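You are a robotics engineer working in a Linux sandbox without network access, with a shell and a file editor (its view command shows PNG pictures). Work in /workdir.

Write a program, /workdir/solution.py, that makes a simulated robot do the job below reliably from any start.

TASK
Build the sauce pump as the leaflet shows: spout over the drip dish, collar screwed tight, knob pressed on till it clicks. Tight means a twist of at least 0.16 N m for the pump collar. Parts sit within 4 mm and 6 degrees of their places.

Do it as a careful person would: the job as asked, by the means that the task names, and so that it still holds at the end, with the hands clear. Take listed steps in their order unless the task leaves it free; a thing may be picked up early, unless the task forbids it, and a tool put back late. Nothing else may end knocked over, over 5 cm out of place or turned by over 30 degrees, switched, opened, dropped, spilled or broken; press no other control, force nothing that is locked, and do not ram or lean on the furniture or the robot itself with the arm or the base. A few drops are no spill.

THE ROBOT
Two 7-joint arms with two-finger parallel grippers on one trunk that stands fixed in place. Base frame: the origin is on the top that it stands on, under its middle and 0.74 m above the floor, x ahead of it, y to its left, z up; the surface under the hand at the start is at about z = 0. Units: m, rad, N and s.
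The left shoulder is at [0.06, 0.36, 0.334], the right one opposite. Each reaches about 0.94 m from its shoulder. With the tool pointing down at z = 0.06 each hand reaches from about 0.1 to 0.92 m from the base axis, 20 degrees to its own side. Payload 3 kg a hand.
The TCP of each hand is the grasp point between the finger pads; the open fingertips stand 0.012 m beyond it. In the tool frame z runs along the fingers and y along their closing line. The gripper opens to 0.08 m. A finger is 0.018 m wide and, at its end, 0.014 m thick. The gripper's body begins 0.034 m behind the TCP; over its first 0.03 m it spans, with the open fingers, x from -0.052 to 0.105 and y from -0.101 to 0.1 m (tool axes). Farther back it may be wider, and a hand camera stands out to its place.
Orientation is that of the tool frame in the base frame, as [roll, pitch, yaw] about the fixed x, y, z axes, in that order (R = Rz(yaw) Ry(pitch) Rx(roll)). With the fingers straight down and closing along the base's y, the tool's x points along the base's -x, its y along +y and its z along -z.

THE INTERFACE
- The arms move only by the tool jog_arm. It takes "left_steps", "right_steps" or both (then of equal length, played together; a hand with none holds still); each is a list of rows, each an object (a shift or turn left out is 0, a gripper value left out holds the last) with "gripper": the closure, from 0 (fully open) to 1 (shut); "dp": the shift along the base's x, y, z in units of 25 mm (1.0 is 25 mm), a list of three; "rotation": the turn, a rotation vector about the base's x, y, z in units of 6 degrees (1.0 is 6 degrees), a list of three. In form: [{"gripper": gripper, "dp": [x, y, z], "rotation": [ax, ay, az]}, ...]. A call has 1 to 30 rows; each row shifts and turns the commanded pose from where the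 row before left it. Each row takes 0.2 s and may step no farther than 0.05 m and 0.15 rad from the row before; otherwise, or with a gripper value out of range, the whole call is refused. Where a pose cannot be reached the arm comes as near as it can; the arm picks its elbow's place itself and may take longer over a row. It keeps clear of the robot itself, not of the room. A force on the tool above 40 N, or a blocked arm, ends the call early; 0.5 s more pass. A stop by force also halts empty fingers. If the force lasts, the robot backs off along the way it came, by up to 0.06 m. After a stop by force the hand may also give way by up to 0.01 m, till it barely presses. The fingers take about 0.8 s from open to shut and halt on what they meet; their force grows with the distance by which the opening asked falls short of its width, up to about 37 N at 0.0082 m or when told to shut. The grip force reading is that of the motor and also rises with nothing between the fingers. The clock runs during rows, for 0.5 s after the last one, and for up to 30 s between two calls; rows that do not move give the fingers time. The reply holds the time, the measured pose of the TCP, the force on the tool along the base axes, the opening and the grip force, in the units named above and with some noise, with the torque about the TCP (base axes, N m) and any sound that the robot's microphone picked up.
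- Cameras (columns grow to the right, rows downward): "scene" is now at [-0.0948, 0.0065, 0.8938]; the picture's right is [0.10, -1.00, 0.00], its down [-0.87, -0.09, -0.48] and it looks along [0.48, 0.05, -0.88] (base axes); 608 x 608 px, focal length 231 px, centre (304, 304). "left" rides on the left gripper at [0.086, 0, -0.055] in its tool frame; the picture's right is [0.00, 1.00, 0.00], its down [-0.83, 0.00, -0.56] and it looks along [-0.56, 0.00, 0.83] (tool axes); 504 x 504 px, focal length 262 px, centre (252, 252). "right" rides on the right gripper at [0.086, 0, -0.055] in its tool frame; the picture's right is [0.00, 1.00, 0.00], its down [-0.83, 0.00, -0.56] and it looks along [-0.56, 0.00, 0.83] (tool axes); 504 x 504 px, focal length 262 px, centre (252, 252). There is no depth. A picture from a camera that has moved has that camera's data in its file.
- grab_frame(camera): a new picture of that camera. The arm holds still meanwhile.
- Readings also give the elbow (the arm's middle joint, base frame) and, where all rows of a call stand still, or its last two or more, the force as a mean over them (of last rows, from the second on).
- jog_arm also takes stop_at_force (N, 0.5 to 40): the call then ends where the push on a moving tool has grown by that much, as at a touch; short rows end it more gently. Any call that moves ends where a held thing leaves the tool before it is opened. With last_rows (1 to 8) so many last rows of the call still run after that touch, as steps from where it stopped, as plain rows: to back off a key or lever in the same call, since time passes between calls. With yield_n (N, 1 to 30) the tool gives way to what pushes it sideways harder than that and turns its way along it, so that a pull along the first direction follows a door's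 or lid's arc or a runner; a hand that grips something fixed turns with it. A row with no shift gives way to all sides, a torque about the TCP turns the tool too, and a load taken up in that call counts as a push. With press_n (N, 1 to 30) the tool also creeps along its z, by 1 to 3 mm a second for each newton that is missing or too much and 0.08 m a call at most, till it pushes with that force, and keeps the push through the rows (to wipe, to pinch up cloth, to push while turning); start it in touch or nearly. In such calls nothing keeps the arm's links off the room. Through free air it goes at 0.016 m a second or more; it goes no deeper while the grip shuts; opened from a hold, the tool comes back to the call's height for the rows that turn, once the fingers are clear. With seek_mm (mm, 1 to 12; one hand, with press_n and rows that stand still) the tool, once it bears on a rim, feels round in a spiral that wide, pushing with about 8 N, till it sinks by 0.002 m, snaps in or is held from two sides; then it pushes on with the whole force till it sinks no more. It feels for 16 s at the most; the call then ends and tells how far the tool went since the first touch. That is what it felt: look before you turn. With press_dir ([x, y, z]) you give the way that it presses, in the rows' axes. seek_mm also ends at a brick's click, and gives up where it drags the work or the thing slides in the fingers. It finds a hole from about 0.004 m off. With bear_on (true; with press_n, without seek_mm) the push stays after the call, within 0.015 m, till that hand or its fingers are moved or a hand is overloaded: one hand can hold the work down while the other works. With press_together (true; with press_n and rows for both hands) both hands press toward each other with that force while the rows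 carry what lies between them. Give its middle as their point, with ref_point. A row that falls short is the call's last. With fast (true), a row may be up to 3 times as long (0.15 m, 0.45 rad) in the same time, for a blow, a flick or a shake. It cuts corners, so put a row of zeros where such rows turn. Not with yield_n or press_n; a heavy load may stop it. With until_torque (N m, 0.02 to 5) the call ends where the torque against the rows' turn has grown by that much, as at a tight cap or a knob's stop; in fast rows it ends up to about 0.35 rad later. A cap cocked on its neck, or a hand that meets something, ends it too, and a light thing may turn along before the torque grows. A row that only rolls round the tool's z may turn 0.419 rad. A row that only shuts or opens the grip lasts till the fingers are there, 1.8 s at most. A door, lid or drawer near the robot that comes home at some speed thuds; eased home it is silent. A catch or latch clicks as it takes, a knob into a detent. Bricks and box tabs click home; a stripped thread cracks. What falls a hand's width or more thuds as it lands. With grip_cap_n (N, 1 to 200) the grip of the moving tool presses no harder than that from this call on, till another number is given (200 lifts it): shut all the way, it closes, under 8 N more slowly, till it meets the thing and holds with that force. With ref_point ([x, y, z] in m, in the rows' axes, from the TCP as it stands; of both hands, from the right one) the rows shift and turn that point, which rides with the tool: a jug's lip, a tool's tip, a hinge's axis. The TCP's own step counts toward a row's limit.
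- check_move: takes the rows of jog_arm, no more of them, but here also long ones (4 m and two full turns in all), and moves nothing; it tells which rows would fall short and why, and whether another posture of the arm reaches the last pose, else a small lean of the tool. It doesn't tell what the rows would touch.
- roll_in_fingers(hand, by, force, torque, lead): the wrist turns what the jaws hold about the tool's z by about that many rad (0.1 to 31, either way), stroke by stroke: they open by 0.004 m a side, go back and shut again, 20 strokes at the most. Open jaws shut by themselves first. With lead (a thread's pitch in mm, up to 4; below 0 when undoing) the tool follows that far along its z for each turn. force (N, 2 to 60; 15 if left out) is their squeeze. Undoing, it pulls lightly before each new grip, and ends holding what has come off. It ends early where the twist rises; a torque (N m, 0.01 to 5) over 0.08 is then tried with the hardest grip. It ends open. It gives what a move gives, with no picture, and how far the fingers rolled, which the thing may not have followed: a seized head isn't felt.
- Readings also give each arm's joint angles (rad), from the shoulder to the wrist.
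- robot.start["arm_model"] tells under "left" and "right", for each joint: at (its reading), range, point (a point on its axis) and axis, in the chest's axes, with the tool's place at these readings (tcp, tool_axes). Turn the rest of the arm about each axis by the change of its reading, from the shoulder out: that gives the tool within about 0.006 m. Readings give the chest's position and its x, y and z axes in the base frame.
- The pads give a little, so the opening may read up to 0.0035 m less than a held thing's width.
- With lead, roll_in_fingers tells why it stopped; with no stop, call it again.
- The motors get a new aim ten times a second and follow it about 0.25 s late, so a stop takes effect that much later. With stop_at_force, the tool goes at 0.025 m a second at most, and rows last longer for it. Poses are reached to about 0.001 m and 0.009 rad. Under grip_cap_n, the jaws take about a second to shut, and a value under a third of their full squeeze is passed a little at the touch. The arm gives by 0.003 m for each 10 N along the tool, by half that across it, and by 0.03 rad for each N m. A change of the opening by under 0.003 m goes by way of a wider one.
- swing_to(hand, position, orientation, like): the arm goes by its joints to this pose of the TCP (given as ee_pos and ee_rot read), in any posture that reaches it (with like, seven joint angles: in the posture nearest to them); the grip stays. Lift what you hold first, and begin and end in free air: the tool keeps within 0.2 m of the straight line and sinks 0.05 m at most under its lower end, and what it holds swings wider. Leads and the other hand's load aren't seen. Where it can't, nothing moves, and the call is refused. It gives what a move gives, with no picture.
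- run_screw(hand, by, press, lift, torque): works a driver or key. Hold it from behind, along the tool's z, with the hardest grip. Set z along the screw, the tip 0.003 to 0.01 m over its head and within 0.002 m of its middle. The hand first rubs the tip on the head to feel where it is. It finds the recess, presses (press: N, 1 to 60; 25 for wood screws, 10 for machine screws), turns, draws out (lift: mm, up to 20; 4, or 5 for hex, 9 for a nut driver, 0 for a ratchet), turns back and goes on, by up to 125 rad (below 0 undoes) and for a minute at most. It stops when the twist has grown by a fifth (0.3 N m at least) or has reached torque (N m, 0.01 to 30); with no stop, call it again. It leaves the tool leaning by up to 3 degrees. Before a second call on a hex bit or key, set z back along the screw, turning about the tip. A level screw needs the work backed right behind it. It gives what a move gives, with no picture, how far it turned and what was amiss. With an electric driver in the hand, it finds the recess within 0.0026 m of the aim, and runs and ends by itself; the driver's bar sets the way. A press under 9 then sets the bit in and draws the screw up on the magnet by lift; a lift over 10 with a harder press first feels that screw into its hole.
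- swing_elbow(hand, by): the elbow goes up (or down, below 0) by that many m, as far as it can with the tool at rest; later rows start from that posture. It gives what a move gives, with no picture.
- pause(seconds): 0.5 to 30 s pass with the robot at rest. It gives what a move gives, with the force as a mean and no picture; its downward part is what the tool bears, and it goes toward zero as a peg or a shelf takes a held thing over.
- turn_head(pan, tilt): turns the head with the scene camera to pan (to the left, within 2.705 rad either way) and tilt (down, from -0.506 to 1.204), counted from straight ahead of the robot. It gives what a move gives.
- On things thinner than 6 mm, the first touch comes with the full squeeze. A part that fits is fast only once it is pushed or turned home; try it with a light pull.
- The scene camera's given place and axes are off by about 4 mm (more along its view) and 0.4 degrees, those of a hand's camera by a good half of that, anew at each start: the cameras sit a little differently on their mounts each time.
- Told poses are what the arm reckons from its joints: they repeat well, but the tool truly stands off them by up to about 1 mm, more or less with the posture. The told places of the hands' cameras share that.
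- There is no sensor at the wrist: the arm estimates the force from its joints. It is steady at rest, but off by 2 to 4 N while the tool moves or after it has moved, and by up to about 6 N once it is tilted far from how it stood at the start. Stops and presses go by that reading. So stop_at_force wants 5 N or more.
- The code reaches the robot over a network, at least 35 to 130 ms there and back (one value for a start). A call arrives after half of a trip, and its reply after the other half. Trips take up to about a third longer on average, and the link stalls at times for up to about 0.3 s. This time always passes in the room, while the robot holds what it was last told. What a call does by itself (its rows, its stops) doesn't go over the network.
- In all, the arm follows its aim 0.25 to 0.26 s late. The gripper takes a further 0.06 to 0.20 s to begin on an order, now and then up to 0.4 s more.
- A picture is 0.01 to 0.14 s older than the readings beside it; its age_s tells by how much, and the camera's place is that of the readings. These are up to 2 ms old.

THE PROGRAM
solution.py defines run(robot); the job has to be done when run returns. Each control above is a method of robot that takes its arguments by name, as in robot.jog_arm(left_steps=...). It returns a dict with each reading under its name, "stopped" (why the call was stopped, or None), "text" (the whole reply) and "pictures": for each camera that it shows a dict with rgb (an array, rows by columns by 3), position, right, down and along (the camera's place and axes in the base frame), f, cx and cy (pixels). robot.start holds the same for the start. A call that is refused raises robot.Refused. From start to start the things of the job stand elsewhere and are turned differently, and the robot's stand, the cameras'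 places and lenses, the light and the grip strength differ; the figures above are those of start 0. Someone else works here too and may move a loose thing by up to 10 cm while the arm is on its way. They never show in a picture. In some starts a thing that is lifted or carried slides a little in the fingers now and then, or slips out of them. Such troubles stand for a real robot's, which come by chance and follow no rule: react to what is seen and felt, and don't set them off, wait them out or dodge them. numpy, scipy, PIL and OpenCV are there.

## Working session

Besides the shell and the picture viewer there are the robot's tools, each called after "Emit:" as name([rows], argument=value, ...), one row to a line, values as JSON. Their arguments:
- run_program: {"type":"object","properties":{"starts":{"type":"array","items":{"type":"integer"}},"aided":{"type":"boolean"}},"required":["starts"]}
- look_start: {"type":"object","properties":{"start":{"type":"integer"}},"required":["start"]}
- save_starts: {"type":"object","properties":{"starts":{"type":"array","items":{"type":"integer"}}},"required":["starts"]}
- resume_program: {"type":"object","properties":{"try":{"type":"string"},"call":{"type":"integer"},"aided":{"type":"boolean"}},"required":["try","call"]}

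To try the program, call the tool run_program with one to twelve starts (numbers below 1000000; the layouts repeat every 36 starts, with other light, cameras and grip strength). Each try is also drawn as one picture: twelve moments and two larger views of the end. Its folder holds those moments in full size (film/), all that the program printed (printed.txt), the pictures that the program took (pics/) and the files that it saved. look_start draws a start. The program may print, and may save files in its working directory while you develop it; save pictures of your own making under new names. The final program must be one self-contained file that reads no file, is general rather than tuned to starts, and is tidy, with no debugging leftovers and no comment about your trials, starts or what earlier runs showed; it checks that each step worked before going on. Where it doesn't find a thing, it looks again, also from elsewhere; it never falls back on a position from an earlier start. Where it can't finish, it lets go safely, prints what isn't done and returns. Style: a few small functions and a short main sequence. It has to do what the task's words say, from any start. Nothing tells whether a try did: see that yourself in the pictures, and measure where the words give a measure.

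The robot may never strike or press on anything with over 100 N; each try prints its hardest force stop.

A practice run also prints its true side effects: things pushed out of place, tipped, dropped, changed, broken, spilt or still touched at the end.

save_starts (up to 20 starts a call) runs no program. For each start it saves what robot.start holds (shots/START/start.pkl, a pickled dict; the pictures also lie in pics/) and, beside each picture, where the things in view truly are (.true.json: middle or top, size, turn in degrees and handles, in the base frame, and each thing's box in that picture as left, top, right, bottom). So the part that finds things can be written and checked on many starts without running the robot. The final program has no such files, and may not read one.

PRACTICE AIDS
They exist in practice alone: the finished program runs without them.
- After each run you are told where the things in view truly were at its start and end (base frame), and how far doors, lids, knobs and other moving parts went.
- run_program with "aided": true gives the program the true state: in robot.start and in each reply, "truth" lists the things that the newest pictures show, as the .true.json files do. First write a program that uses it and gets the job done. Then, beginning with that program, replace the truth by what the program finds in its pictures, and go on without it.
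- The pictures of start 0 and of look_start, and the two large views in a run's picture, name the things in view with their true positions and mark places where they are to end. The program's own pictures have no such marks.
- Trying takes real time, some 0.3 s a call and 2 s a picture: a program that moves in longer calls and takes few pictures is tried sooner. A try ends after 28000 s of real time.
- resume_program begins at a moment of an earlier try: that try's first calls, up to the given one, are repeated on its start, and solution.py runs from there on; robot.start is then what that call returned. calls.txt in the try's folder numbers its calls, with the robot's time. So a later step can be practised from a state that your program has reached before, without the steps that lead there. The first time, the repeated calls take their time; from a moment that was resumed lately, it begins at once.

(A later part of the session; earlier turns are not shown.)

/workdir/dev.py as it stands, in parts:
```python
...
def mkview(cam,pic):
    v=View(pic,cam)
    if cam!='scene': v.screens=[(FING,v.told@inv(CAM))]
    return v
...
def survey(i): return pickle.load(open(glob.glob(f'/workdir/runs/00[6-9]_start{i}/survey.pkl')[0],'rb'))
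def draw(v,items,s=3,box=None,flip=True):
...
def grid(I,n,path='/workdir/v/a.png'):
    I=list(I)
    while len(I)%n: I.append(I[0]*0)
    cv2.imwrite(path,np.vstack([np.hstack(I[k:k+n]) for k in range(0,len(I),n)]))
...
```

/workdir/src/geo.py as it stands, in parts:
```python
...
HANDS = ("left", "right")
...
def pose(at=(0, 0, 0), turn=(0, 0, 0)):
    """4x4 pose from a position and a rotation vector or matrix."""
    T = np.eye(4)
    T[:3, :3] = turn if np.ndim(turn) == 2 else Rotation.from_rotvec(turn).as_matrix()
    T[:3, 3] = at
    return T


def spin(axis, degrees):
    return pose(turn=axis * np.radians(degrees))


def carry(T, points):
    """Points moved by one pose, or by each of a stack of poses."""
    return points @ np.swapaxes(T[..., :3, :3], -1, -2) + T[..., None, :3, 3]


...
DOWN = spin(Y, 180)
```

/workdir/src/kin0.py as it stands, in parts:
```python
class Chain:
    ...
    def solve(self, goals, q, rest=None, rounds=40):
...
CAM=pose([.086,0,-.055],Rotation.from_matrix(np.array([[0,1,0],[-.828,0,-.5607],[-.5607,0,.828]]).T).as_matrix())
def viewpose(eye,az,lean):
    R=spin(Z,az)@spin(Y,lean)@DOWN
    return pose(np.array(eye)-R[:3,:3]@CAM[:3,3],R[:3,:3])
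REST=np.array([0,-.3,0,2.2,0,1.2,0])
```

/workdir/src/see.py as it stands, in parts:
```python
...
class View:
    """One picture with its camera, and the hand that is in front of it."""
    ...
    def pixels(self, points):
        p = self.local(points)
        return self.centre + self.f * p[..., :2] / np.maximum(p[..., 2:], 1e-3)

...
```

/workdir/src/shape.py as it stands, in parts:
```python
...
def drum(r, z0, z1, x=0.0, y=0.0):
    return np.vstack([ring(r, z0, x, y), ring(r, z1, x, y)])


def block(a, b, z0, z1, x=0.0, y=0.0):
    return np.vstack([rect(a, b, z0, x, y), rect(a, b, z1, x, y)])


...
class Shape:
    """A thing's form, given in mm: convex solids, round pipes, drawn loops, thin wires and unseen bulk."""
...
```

View /workdir/runs/010_start7/pics/000_scene.png

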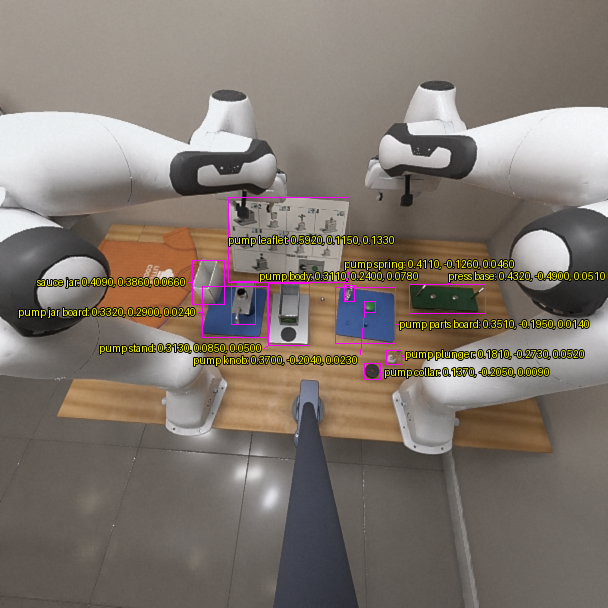

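```bash
cd /workdir && python3 - <<'E'
import pickle,numpy as np
s=pickle.load(open('shots/7/start.pkl','rb'))
print(s.keys())
np.set_printoptions(precision=4,suppress=True)
for k,v in s['arm_model']['left'].items(): print(k,np.array(v))
E
cat lib0.py
```

```text
dict_keys(['stopped', 'text', 't', 'left_ee_pos', 'left_ee_rot', 'left_ft_force', 'left_ft_torque', 'left_grip_width', 'left_grasp_force', 'left_joint angles', 'left_elbow', 'right_ee_pos', 'right_ee_rot', 'right_ft_force', 'right_ft_torque', 'right_grip_width', 'right_grasp_force', 'right_joint angles', 'right_elbow', 'chest position', 'chest axes', 'head pan, tilt', 'pictures', 'arm_model'])
at [ 0.225  -0.2147  0.1204  2.2894  0.0291  1.0652  0.3286]
range [[-2.8623  2.8623]
 [-1.7279  1.7279]
 [-2.8623  2.8623]
 [ 0.1047  3.0369]
 [-2.8623  2.8623]
 [-0.576   3.1241]
 [-3.6477  2.0769]]
point [[ 0.06    0.36    0.    ]
 [ 0.06    0.36    0.    ]
 [-0.0056  0.375   0.3088]
 [ 0.0702  0.3475  0.3262]
 [ 0.4252  0.2239  0.2125]
 [ 0.4252  0.2239  0.2125]
 [ 0.5086  0.1955  0.1055]]
axis [[ 0.      0.     -1.    ]
 [ 0.2232  0.9748  0.    ]
 [ 0.2076 -0.0475 -0.9771]
 [ 0.3359  0.9415  0.0256]
 [-0.8282  0.2823  0.4841]
 [ 0.3227  0.9465  0.    ]
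 [-0.0003  0.      1.    ]]
slides [False False False False False False False]
tcp [0.5086 0.1955 0.0055]
tool_axes [[-1.      0.     -0.0003]
 [ 0.      1.      0.    ]
 [ 0.0003  0.     -1.    ]]
import numpy as np, cv2, pickle, time
from scipy.spatial.transform import Rotation as Rot
def unit(v):
    v=np.asarray(v,float); return v/np.linalg.norm(v)
def rotv(v): return Rot.from_rotvec(v).as_matrix()
def Rz(a): return rotv([0,0,a])
DOWN=np.diag([-1.,1,-1])
CAMP=np.array([.086,0,-.055]); CAMR=np.array([[0,1,0],[-.828,0,-.5607],[-.5607,0,.828]]).T
class Bot:
    def __init__(s,robot):
        s.r=robot; s.last=robot.start
    def pose(s,h):
        return np.array(s.last[h+'_ee_pos']),Rot.from_euler('xyz',s.last[h+'_ee_rot']).as_matrix()
    def call(s,name,**k):
        s.last=getattr(s.r,name)(**k); return s.last
    def move(s,h,p=None,R=None,grip=None,step=.04,ang=.14,**k):
        p0,R0=s.pose(h)
        p=p0 if p is None else np.asarray(p,float); R=R0 if R is None else R
        w=Rot.from_matrix(R@R0.T).as_rotvec(); d=p-p0
        n=max(1,int(np.ceil(max(np.linalg.norm(d)/step,np.linalg.norm(w)/ang))))
        row=dict(dp=list(d/n/.025),rotation=list(w/n/np.radians(6)))
        if grip is not None: row['gripper']=grip
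        while n>0:
            m=min(n,30); n-=m
            r=s.call('jog_arm',**{h+'_steps':[row]*m},**k)
            if r['stopped']: print('STOP',r['stopped']);break
        return r
    def shot(s,cam,name=None):
        r=s.r.grab_frame(camera=cam); c=r['pictures'][cam]
        if name: pickle.dump((c,r.get('truth')),open(name+'.pkl','wb')); cv2.imwrite(name+'.png',c['rgb'][...,::-1])
        return c
def campose(target,dist,az,el):
    al=np.array([np.cos(az)*np.cos(el),np.sin(az)*np.cos(el),-np.sin(el)])
    right=np.array([-np.sin(az),np.cos(az),0]); down=np.cross(al,right)
    R=np.stack([right,down,al],1)@CAMR.T
    return np.asarray(target)-al*dist-R@CAMP,R
```

```bash
cd /workdir && cat > t5.py <<'E'
exec(open('dev.py').read())
S=survey(7)
I=[]
for k in (0,1,3,6,7,9):
    c,p,r=S[k]; v=mkview(c,p); im=v.rgb[...,::-1].copy()
    im=cv2.resize(im,(504,504))
    I.append(im[::-1,::-1] if c!='scene' else im)
grid(I,3)
E
python3 t5.py
```

```text
(no output)
```

View /workdir/v/a.png

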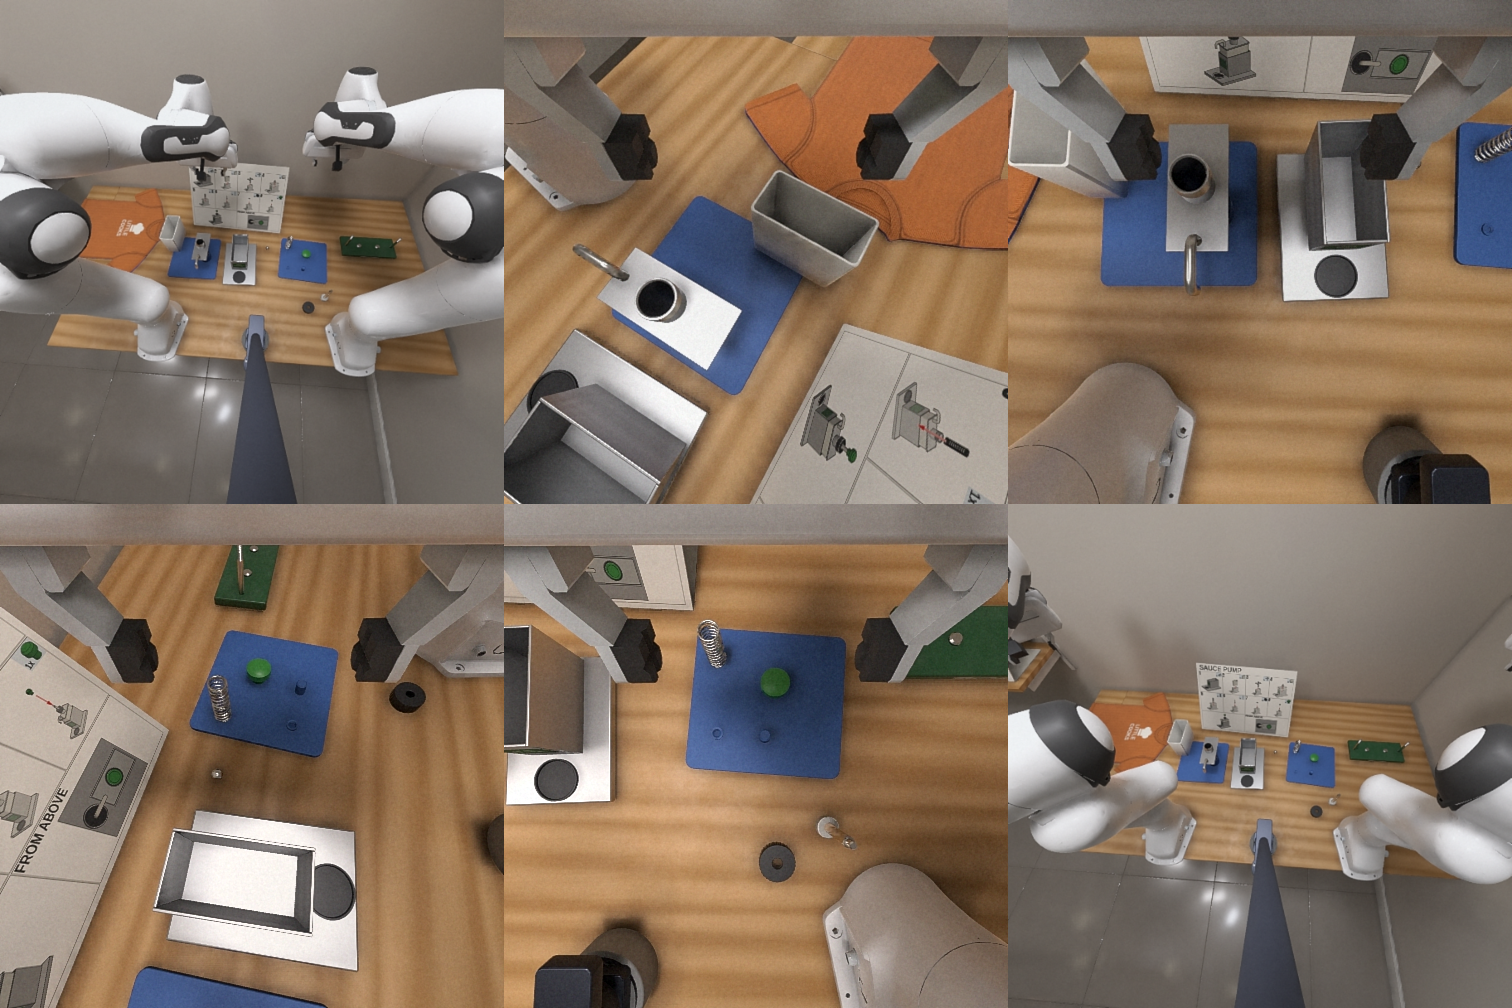

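```bash
cd /workdir && cat > t5.py <<'E'
exec(open('dev.py').read())
pole=Shape([drum(40,0,60,0,0),block(22,22,60,300,0,0)],pitch=5)
base=Shape([drum(65,0,140,60,-360),block(112,95,0,15,60-42,-360)],pitch=5)
baseL=Shape([drum(65,0,140,60,360),block(112,95,0,15,60-42,360)],pitch=5)
I=[]
for i,k in ((7,3),(7,7),(7,9),(7,4),(7,8),(7,6)):
    c,p,r=survey(i)[k]; v=mkview(c,p); v.rgb=(255*(v.rgb/255.)**.6).astype(np.uint8)
    im=draw(v,[(pole,np.eye(4)),(base,np.eye(4)),(baseL,np.eye(4))],s=1)
    I.append(cv2.resize(im,(560,560)))
grid(I,3)
E
python3 t5.py
```

```text
(no output)
```

View /workdir/v/a.png

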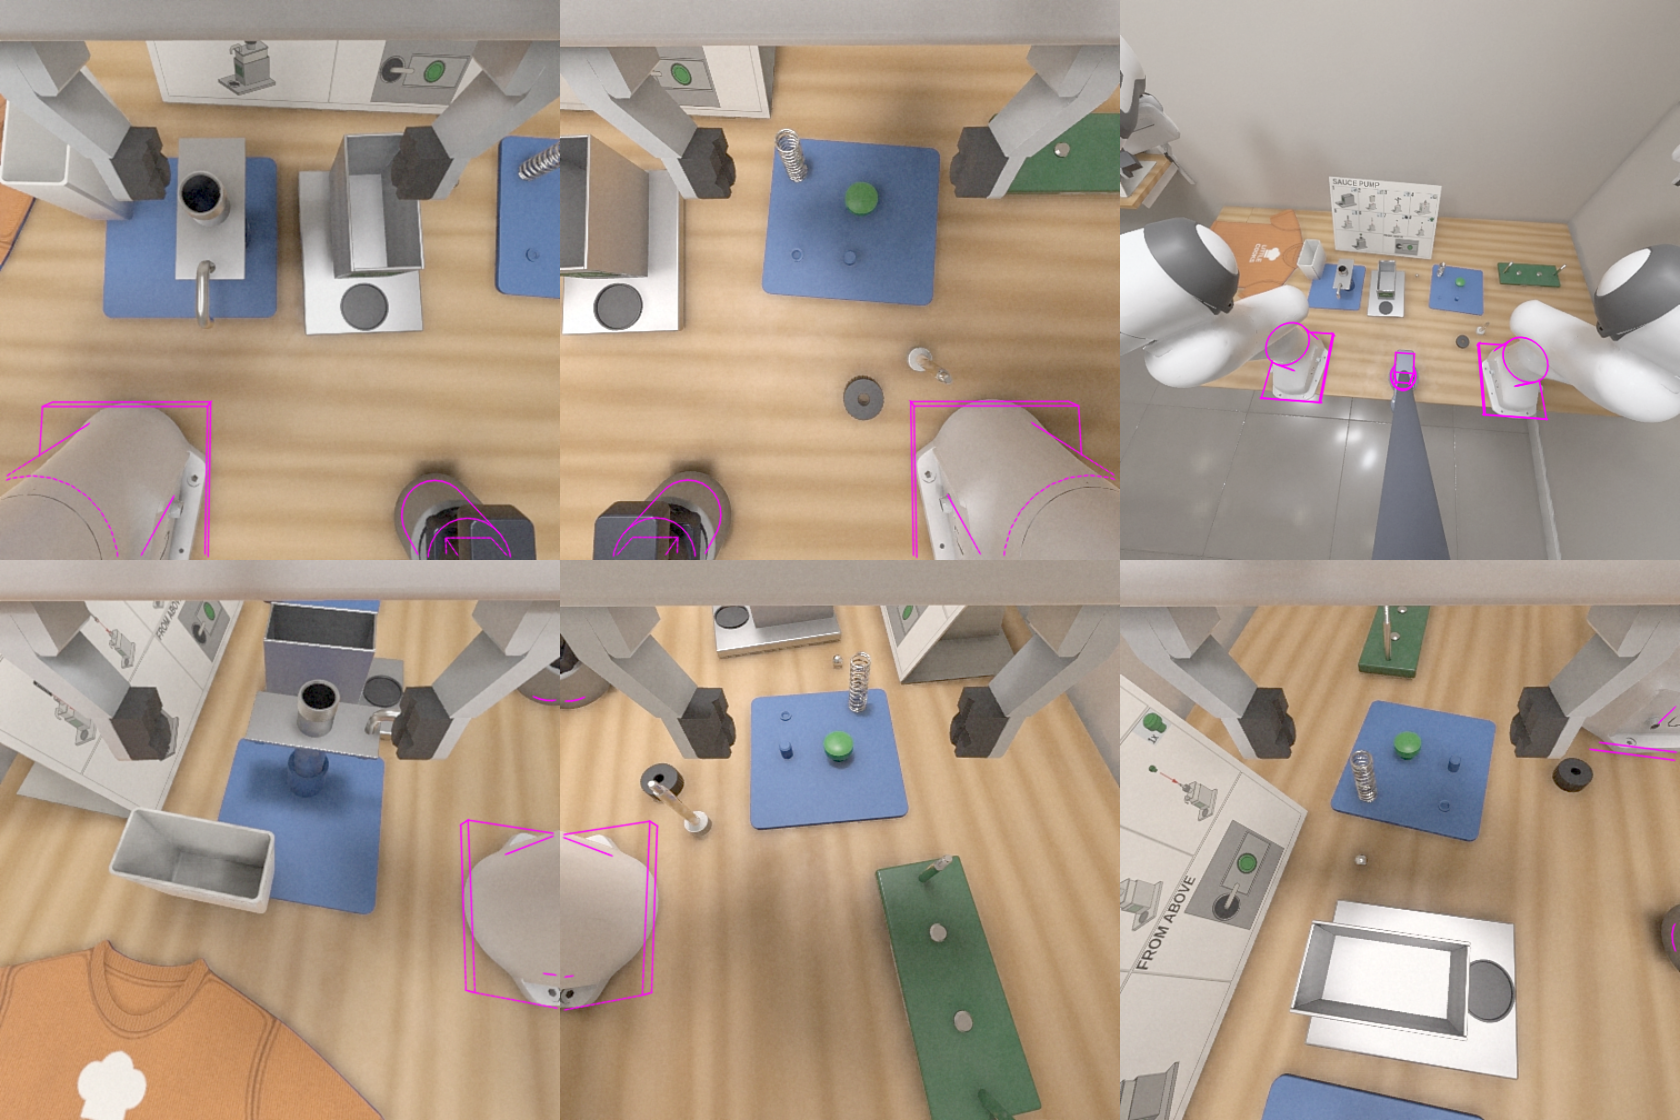

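```bash
cd /workdir && cat > t5.py <<'E'
exec(open('dev.py').read())
def ray(v,u,w,S=560,flip=True):
    n=v.rgb.shape[0]; uv=np.array([u,w])*n/S
    if flip: uv=n-uv
    return v.T[:3,3],v.T[:3,:3]@np.r_[(uv-v.centre)/v.f,1]
c,p,r=survey(7)[3]; v=mkview(c,p)
for u,w in((503,507),(503,517),(503,556)):
    o,d=ray(v,u,w); P_=o-d*o[1]/d[1]; print(P_)
    o,d=ray(v,535,w); print('  half',o+d*(P_[2]-o[2])/d[2])
c,p,r=survey(7)[9]; v=mkview(c,p); print(v.T)
im=cv2.resize((255*(v.rgb/255.)**.6).astype(np.uint8)[360:608,230:390,::-1],None,fx=3,fy=3,interpolation=cv2.INTER_CUBIC)
I=[im]
for i in (17,29,22):
  for k in (3,7):
    c,p,r=survey(i)[k]; a=(255*(p['rgb']/255.)**.6).astype(np.uint8)[::-1,::-1,::-1]
    a=a[380:,344:] if k==3 else a[380:,:160]
    I.append(cv2.resize(a,None,fx=3,fy=3,interpolation=cv2.INTER_CUBIC))
grid([I[0]]+[np.vstack(I[j:j+2]) for j in (1,3)],3)
E
python3 t5.py
```

```text
[0.0825 0.     0.1086]
  half [ 0.0825 -0.026   0.1086]
[0.0744 0.     0.108 ]
  half [ 0.0744 -0.026   0.108 ]
[0.0426 0.     0.1055]
  half [ 0.0426 -0.026   0.1055]
[[ 0.0655 -0.8822  0.4662 -0.0954]
 [-0.9979 -0.0579  0.0306  0.0043]
 [-0.     -0.4672 -0.8841  0.8931]
 [ 0.      0.      0.      1.    ]]
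```

View /workdir/v/a.png

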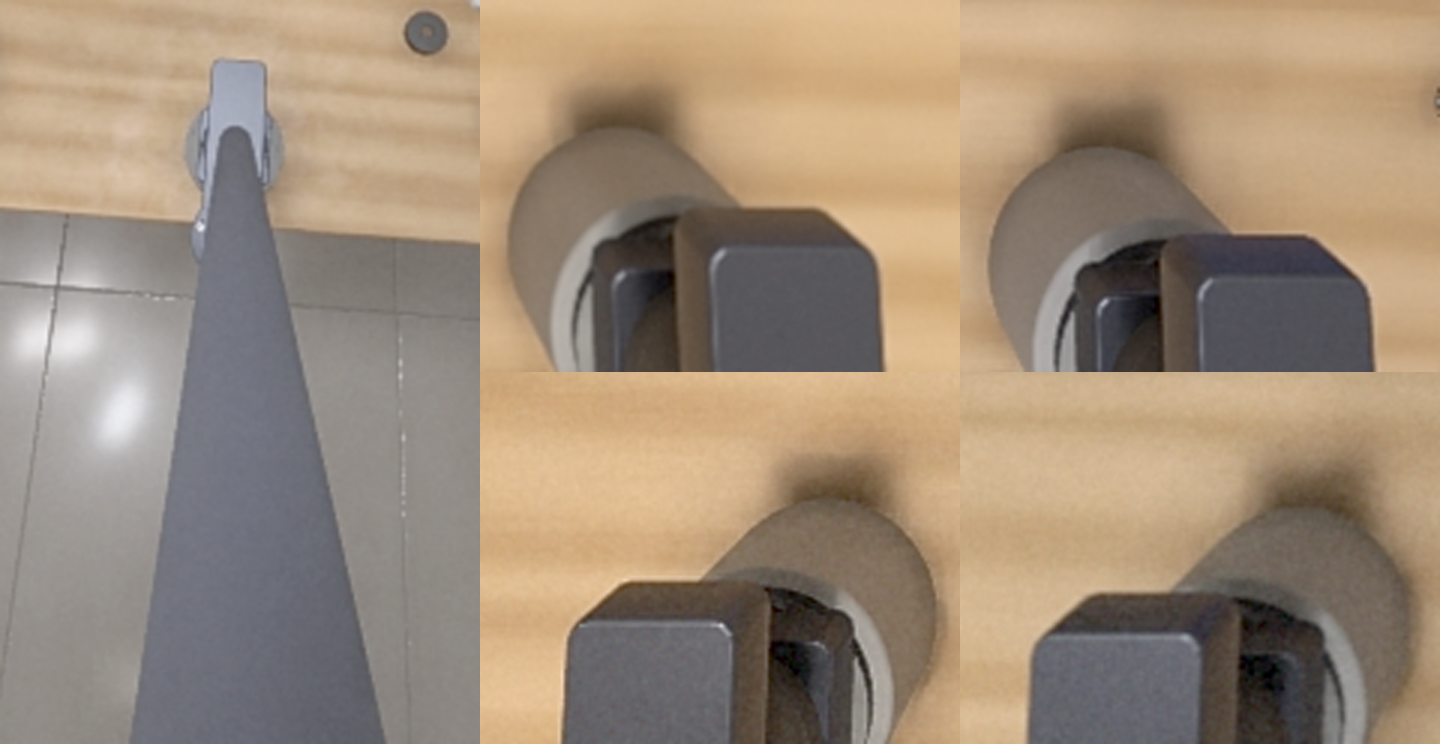

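```bash
cd /workdir && cat > e4.py <<'E'
import pickle
def run(robot):
    s=robot.start
    ch={h:Chain(s['arm_model'][h],np.array(s['chest position'])) for h in HANDS}
    def swing(h,T):
        q,e=ch[h].solve(T[None],REST[None],REST); print(h,e,q.round(2))
        try: return robot.swing_to(hand=h,position=list(T[:3,3]),orientation=list(Rotation.from_matrix(T[:3,:3]).as_euler('xyz')),like=list(q[0]))
        except robot.Refused as x: print('refused',x)
    out=[]
    swing('right',pose([.40,-.15,.42])@DOWN)
    swing('left',viewpose([.40,.22,.44],90,-60))
    def shot():
        r=robot.grab_frame(camera='left'); out.append((r['pictures']['left'],{k:v for k,v in r.items() if k!='pictures'}))
    shot()
    swing('right',pose([.40,-.15,.42])@spin(Z,90)@DOWN); shot()
    robot.jog_arm(right_steps=[dict(gripper=1)]); shot()
    swing('right',pose([.40,-.15,.42])@spin(Z,-90)@DOWN); shot()
    robot.jog_arm(right_steps=[dict(gripper=.5)]); shot()
    r=robot.grab_frame(camera='right'); out.append((r['pictures']['right'],{k:v for k,v in r.items() if k!='pictures'}))
    pickle.dump(out,open('hand.pkl','wb'))
E
cat src/geo.py src/kin0.py e4.py > solution.py
python3 - <<'E'
exec(open('/workdir/src/geo.py').read());exec(open('/workdir/src/kin0.py').read())
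import pickle
np.set_printoptions(precision=3,suppress=True)
s=pickle.load(open('/workdir/shots/7/start.pkl','rb'))
c=Chain(s['arm_model']['left'],np.array(s['chest position']))
for az in (90,-90):
  for lean in (-60,-50,-40,40,60,80,100,120):
    T=viewpose([.40,.22,.44],az,lean); q,e=c.solve(T[None],REST[None],REST); print(az,lean,(T@CAM)[:3,2],T[:3,3],T[:3,2],e,q)
E
```

```text
90 -60 [0.    0.997 0.072] [0.4   0.311 0.487] [ 0.     0.866 -0.5  ] [0.] [[-0.762 -1.063  0.978  2.357 -0.233  1.453  1.502]]
90 -50 [ 0.     0.995 -0.103] [0.4   0.317 0.471] [ 0.     0.766 -0.643] [0.] [[-0.662 -0.944  0.877  2.373 -0.201  1.456  1.556]]
90 -40 [ 0.     0.962 -0.274] [0.4   0.321 0.453] [ 0.     0.643 -0.766] [0.] [[-0.559 -0.858  0.762  2.399 -0.15   1.441  1.59 ]]
90 40 [ 0.    -0.103 -0.995] [0.4   0.251 0.343] [-0.    -0.643 -0.766] [0.] [[-0.058 -0.622  0.05   2.707  0.792  1.205  1.199]]
90 60 [-0.    -0.437 -0.9  ] [0.4   0.215 0.338] [-0.    -0.866 -0.5  ] [0.] [[ 0.046 -0.536 -0.075  2.751  1.095  1.258  0.997]]
90 80 [-0.    -0.718 -0.696] [0.4   0.181 0.346] [-0.    -0.985 -0.174] [0.] [[ 0.116 -0.42  -0.155  2.773  1.384  1.421  0.796]]
90 100 [-0.    -0.913 -0.408] [0.4   0.151 0.365] [-0.    -0.985  0.174] [0.] [[ 0.149 -0.274 -0.169  2.782  1.635  1.683  0.635]]
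90 120 [-0.    -0.997 -0.072] [0.4   0.129 0.393] [-0.    -0.866  0.5  ] [0.] [[ 0.131 -0.118 -0.086  2.778  1.864  2.001  0.533]]
-90 -60 [ 0.    -0.997  0.072] [0.4   0.129 0.487] [ 0.    -0.866 -0.5  ] [0.] [[ 0.688 -0.73  -0.337  2.562  0.891  1.005 -1.585]]
-90 -50 [ 0.    -0.995 -0.103] [0.4   0.123 0.471] [ 0.    -0.766 -0.643] [0.] [[ 0.702 -0.699 -0.298  2.539  0.718  0.986 -1.457]]
-90 -40 [ 0.    -0.962 -0.274] [0.4   0.119 0.453] [ 0.    -0.643 -0.766] [0.] [[ 0.675 -0.654 -0.231  2.512  0.569  1.004 -1.35 ]]
-90 40 [-0.     0.103 -0.995] [0.4   0.189 0.343] [-0.     0.643 -0.766] [0.] [[ 0.355 -0.262  0.349  2.334 -0.439  1.529 -0.772]]
-90 60 [-0.     0.437 -0.9  ] [0.4   0.225 0.338] [-0.     0.866 -0.5  ] [0.] [[ 0.348 -0.146  0.408  2.327 -0.657  1.74  -0.675]]
-90 80 [-0.     0.718 -0.696] [0.4   0.259 0.346] [-0.     0.985 -0.174] [0.] [[ 0.38  -0.032  0.406  2.345 -0.853  1.97  -0.608]]
-90 100 [-0.     0.913 -0.408] [0.4   0.289 0.365] [-0.     0.985  0.174] [0.] [[ 0.424  0.064  0.358  2.389 -1.035  2.2   -0.577]]
-90 120 [-0.     0.997 -0.072] [0.4   0.311 0.393] [-0.     0.866  0.5  ] [0.] [[ 0.459  0.134  0.284  2.461 -1.225  2.422 -0.587]]
```

```bash
cd /workdir && sed -i 's/viewpose(\[.40,.22,.44\],90,-60)/viewpose([.38,.17,.40],-90,-56)/; s/\[.40,-.15,.42\]/[.38,-.12,.34]/g' e4.py && cat src/geo.py src/kin0.py e4.py > solution.py && grep -n swing e4.py | head -4
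```

```text
5:    def swing(h,T):
7:        try: return robot.swing_to(hand=h,position=list(T[:3,3]),orientation=list(Rotation.from_matrix(T[:3,:3]).as_euler('xyz')),like=list(q[0]))
10:    swing('right',pose([.38,-.12,.34])@DOWN)
11:    swing('left',viewpose([.38,.17,.40],-90,-56))
```

Emit:
run_program(starts=[7])

```text
start 7: the program ran to its end; ended at 16 s after 12 calls; force stops 0; side effects: none; picture: runs/011_start7/film.png
truly, at the start (base frame, m): pump stand middle [0.313, 0.085, 0.05], turned -88.0 degrees; sauce jar middle [0.409, 0.386, 0.066], turned 88.0 degrees; pump body middle [0.311, 0.24, 0.078], turned -90.0 degrees; valve ball middle [0.399, -0.032, 0.008], turned -126.0 degrees; pump spring middle [0.411, -0.126, 0.046], turned 99.0 degrees; pump plunger middle [0.181, -0.273, 0.052], turned 146.0 degrees; pump collar middle [0.137, -0.205, 0.009], turned -14.0 degrees; pump knob middle [0.37, -0.204, 0.023], turned -59.0 degrees; pump leaflet middle [0.592, 0.115, 0.133], turned -93.0 degrees; pump jar board middle [0.332, 0.29, 0.024], turned -90.0 degrees; pump parts board middle [0.351, -0.195, 0.014], turned -95.0 degrees; press base middle [0.432, -0.49, 0.051], turned -90.0 degrees
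truly, at the end (base frame, m): pump stand middle [0.313, 0.085, 0.05], turned -88.0 degrees; sauce jar middle [0.409, 0.386, 0.066], turned 88.0 degrees; pump body middle [0.311, 0.24, 0.078], turned -90.0 degrees; valve ball middle [0.399, -0.032, 0.008], turned -126.0 degrees; pump spring middle [0.411, -0.126, 0.046], turned 99.0 degrees; pump plunger middle [0.181, -0.273, 0.052], turned 146.0 degrees; pump collar middle [0.137, -0.205, 0.009], turned -14.0 degrees; pump knob middle [0.37, -0.204, 0.023], turned -59.0 degrees; pump parts board middle [0.351, -0.195, 0.014], turned -95.0 degrees; pump leaflet middle [0.592, 0.115, 0.133], turned -93.0 degrees
right [2.25252974e-13] [[ 0.24 -0.49  0.37  2.51  0.19  1.1   0.48]]
left [6.71807927e-12] [[ 0.7  -0.67 -0.19  2.63  0.99  0.86 -1.61]]
right [4.01854869e-13] [[ 0.52 -0.46  0.12  2.52  0.06  1.09 -0.98]]
right [9.72099235e-13] [[-0.11 -0.59  0.68  2.5   0.39  1.16  1.88]]
```

```bash
cd /workdir && cat > t5.py <<'E'
exec(open('dev.py').read())
D=pickle.load(open('runs/011_start7/hand.pkl','rb'))
I=[]
for p,r in D[:5]:
    v=View(p,'left'); T=pose(r['right_ee_pos'],Rotation.from_euler('xyz',r['right_ee_rot']).as_matrix())
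    s=2.2
    im=cv2.resize((255*(v.rgb/255.)**.7).astype(np.uint8)[...,::-1],None,fx=s,fy=s,interpolation=cv2.INTER_CUBIC)
    ax=X if abs(T[0,0])>.5 else Y
    for a in range(-120,121,20):
        for z in range(-220,21,20):
            u=v.pixels(carry(T,(a*ax+z*Z)[None]/1000))[0]*s
            cv2.circle(im,(int(u[0]),int(u[1])),3 if (a%100==0 and z%100==0) else 1,(0,0,255),-1)
    im=im[::-1,::-1]
    I.append(im[230:900,280:830])
grid(I,3)
E
python3 t5.py
```

```text
Traceback (most recent call last):
  File "/workdir/t5.py", line 5, in <module>
    v=View(p,'left'); T=pose(r['right_ee_pos'],Rotation.from_euler('xyz',r['right_ee_rot']).as_matrix())
                             ~^^^^^^^^^^^^^^^^
KeyError: 'right_ee_pos'
```

View /workdir/v/a.png

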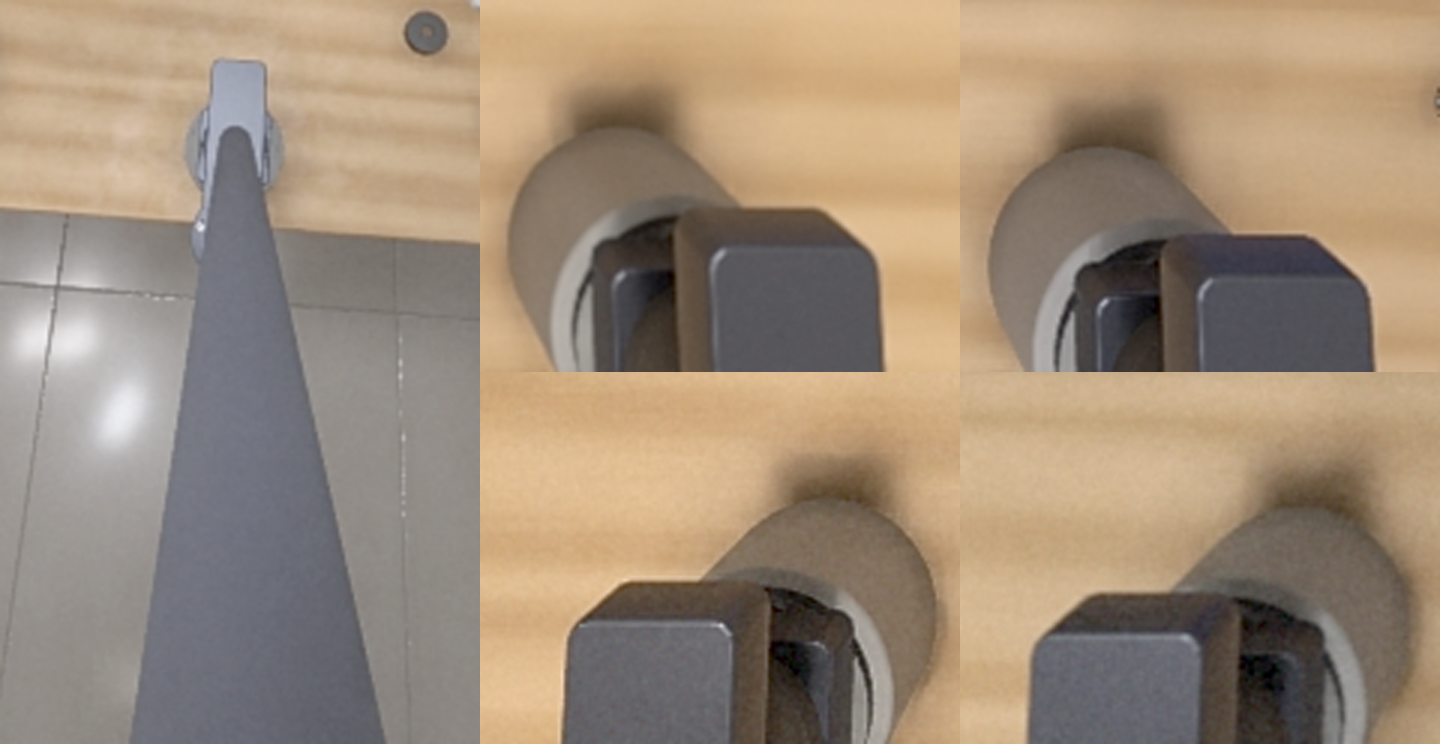

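```bash
cd /workdir && python3 - <<'E'
import pickle
D=pickle.load(open('runs/011_start7/hand.pkl','rb')); print(D[0][1], D[0][0].keys())
E
sed -i "s/^for p,r in D\[:5\]:/for (p,r),az in zip(D[:5],(0,90,90,-90,-90)):/; s/T=pose(r\['right_ee_pos'\].*/T=pose([.38,-.12,.34])@spin(Z,az)@DOWN/" t5.py && python3 t5.py && echo ok
```

```text
{'stopped': None, 'text': 'taken', 'taken': ''} dict_keys(['position', 'right', 'down', 'along', 'f', 'cx', 'cy', 'age_s', 'rgb'])
ok
```

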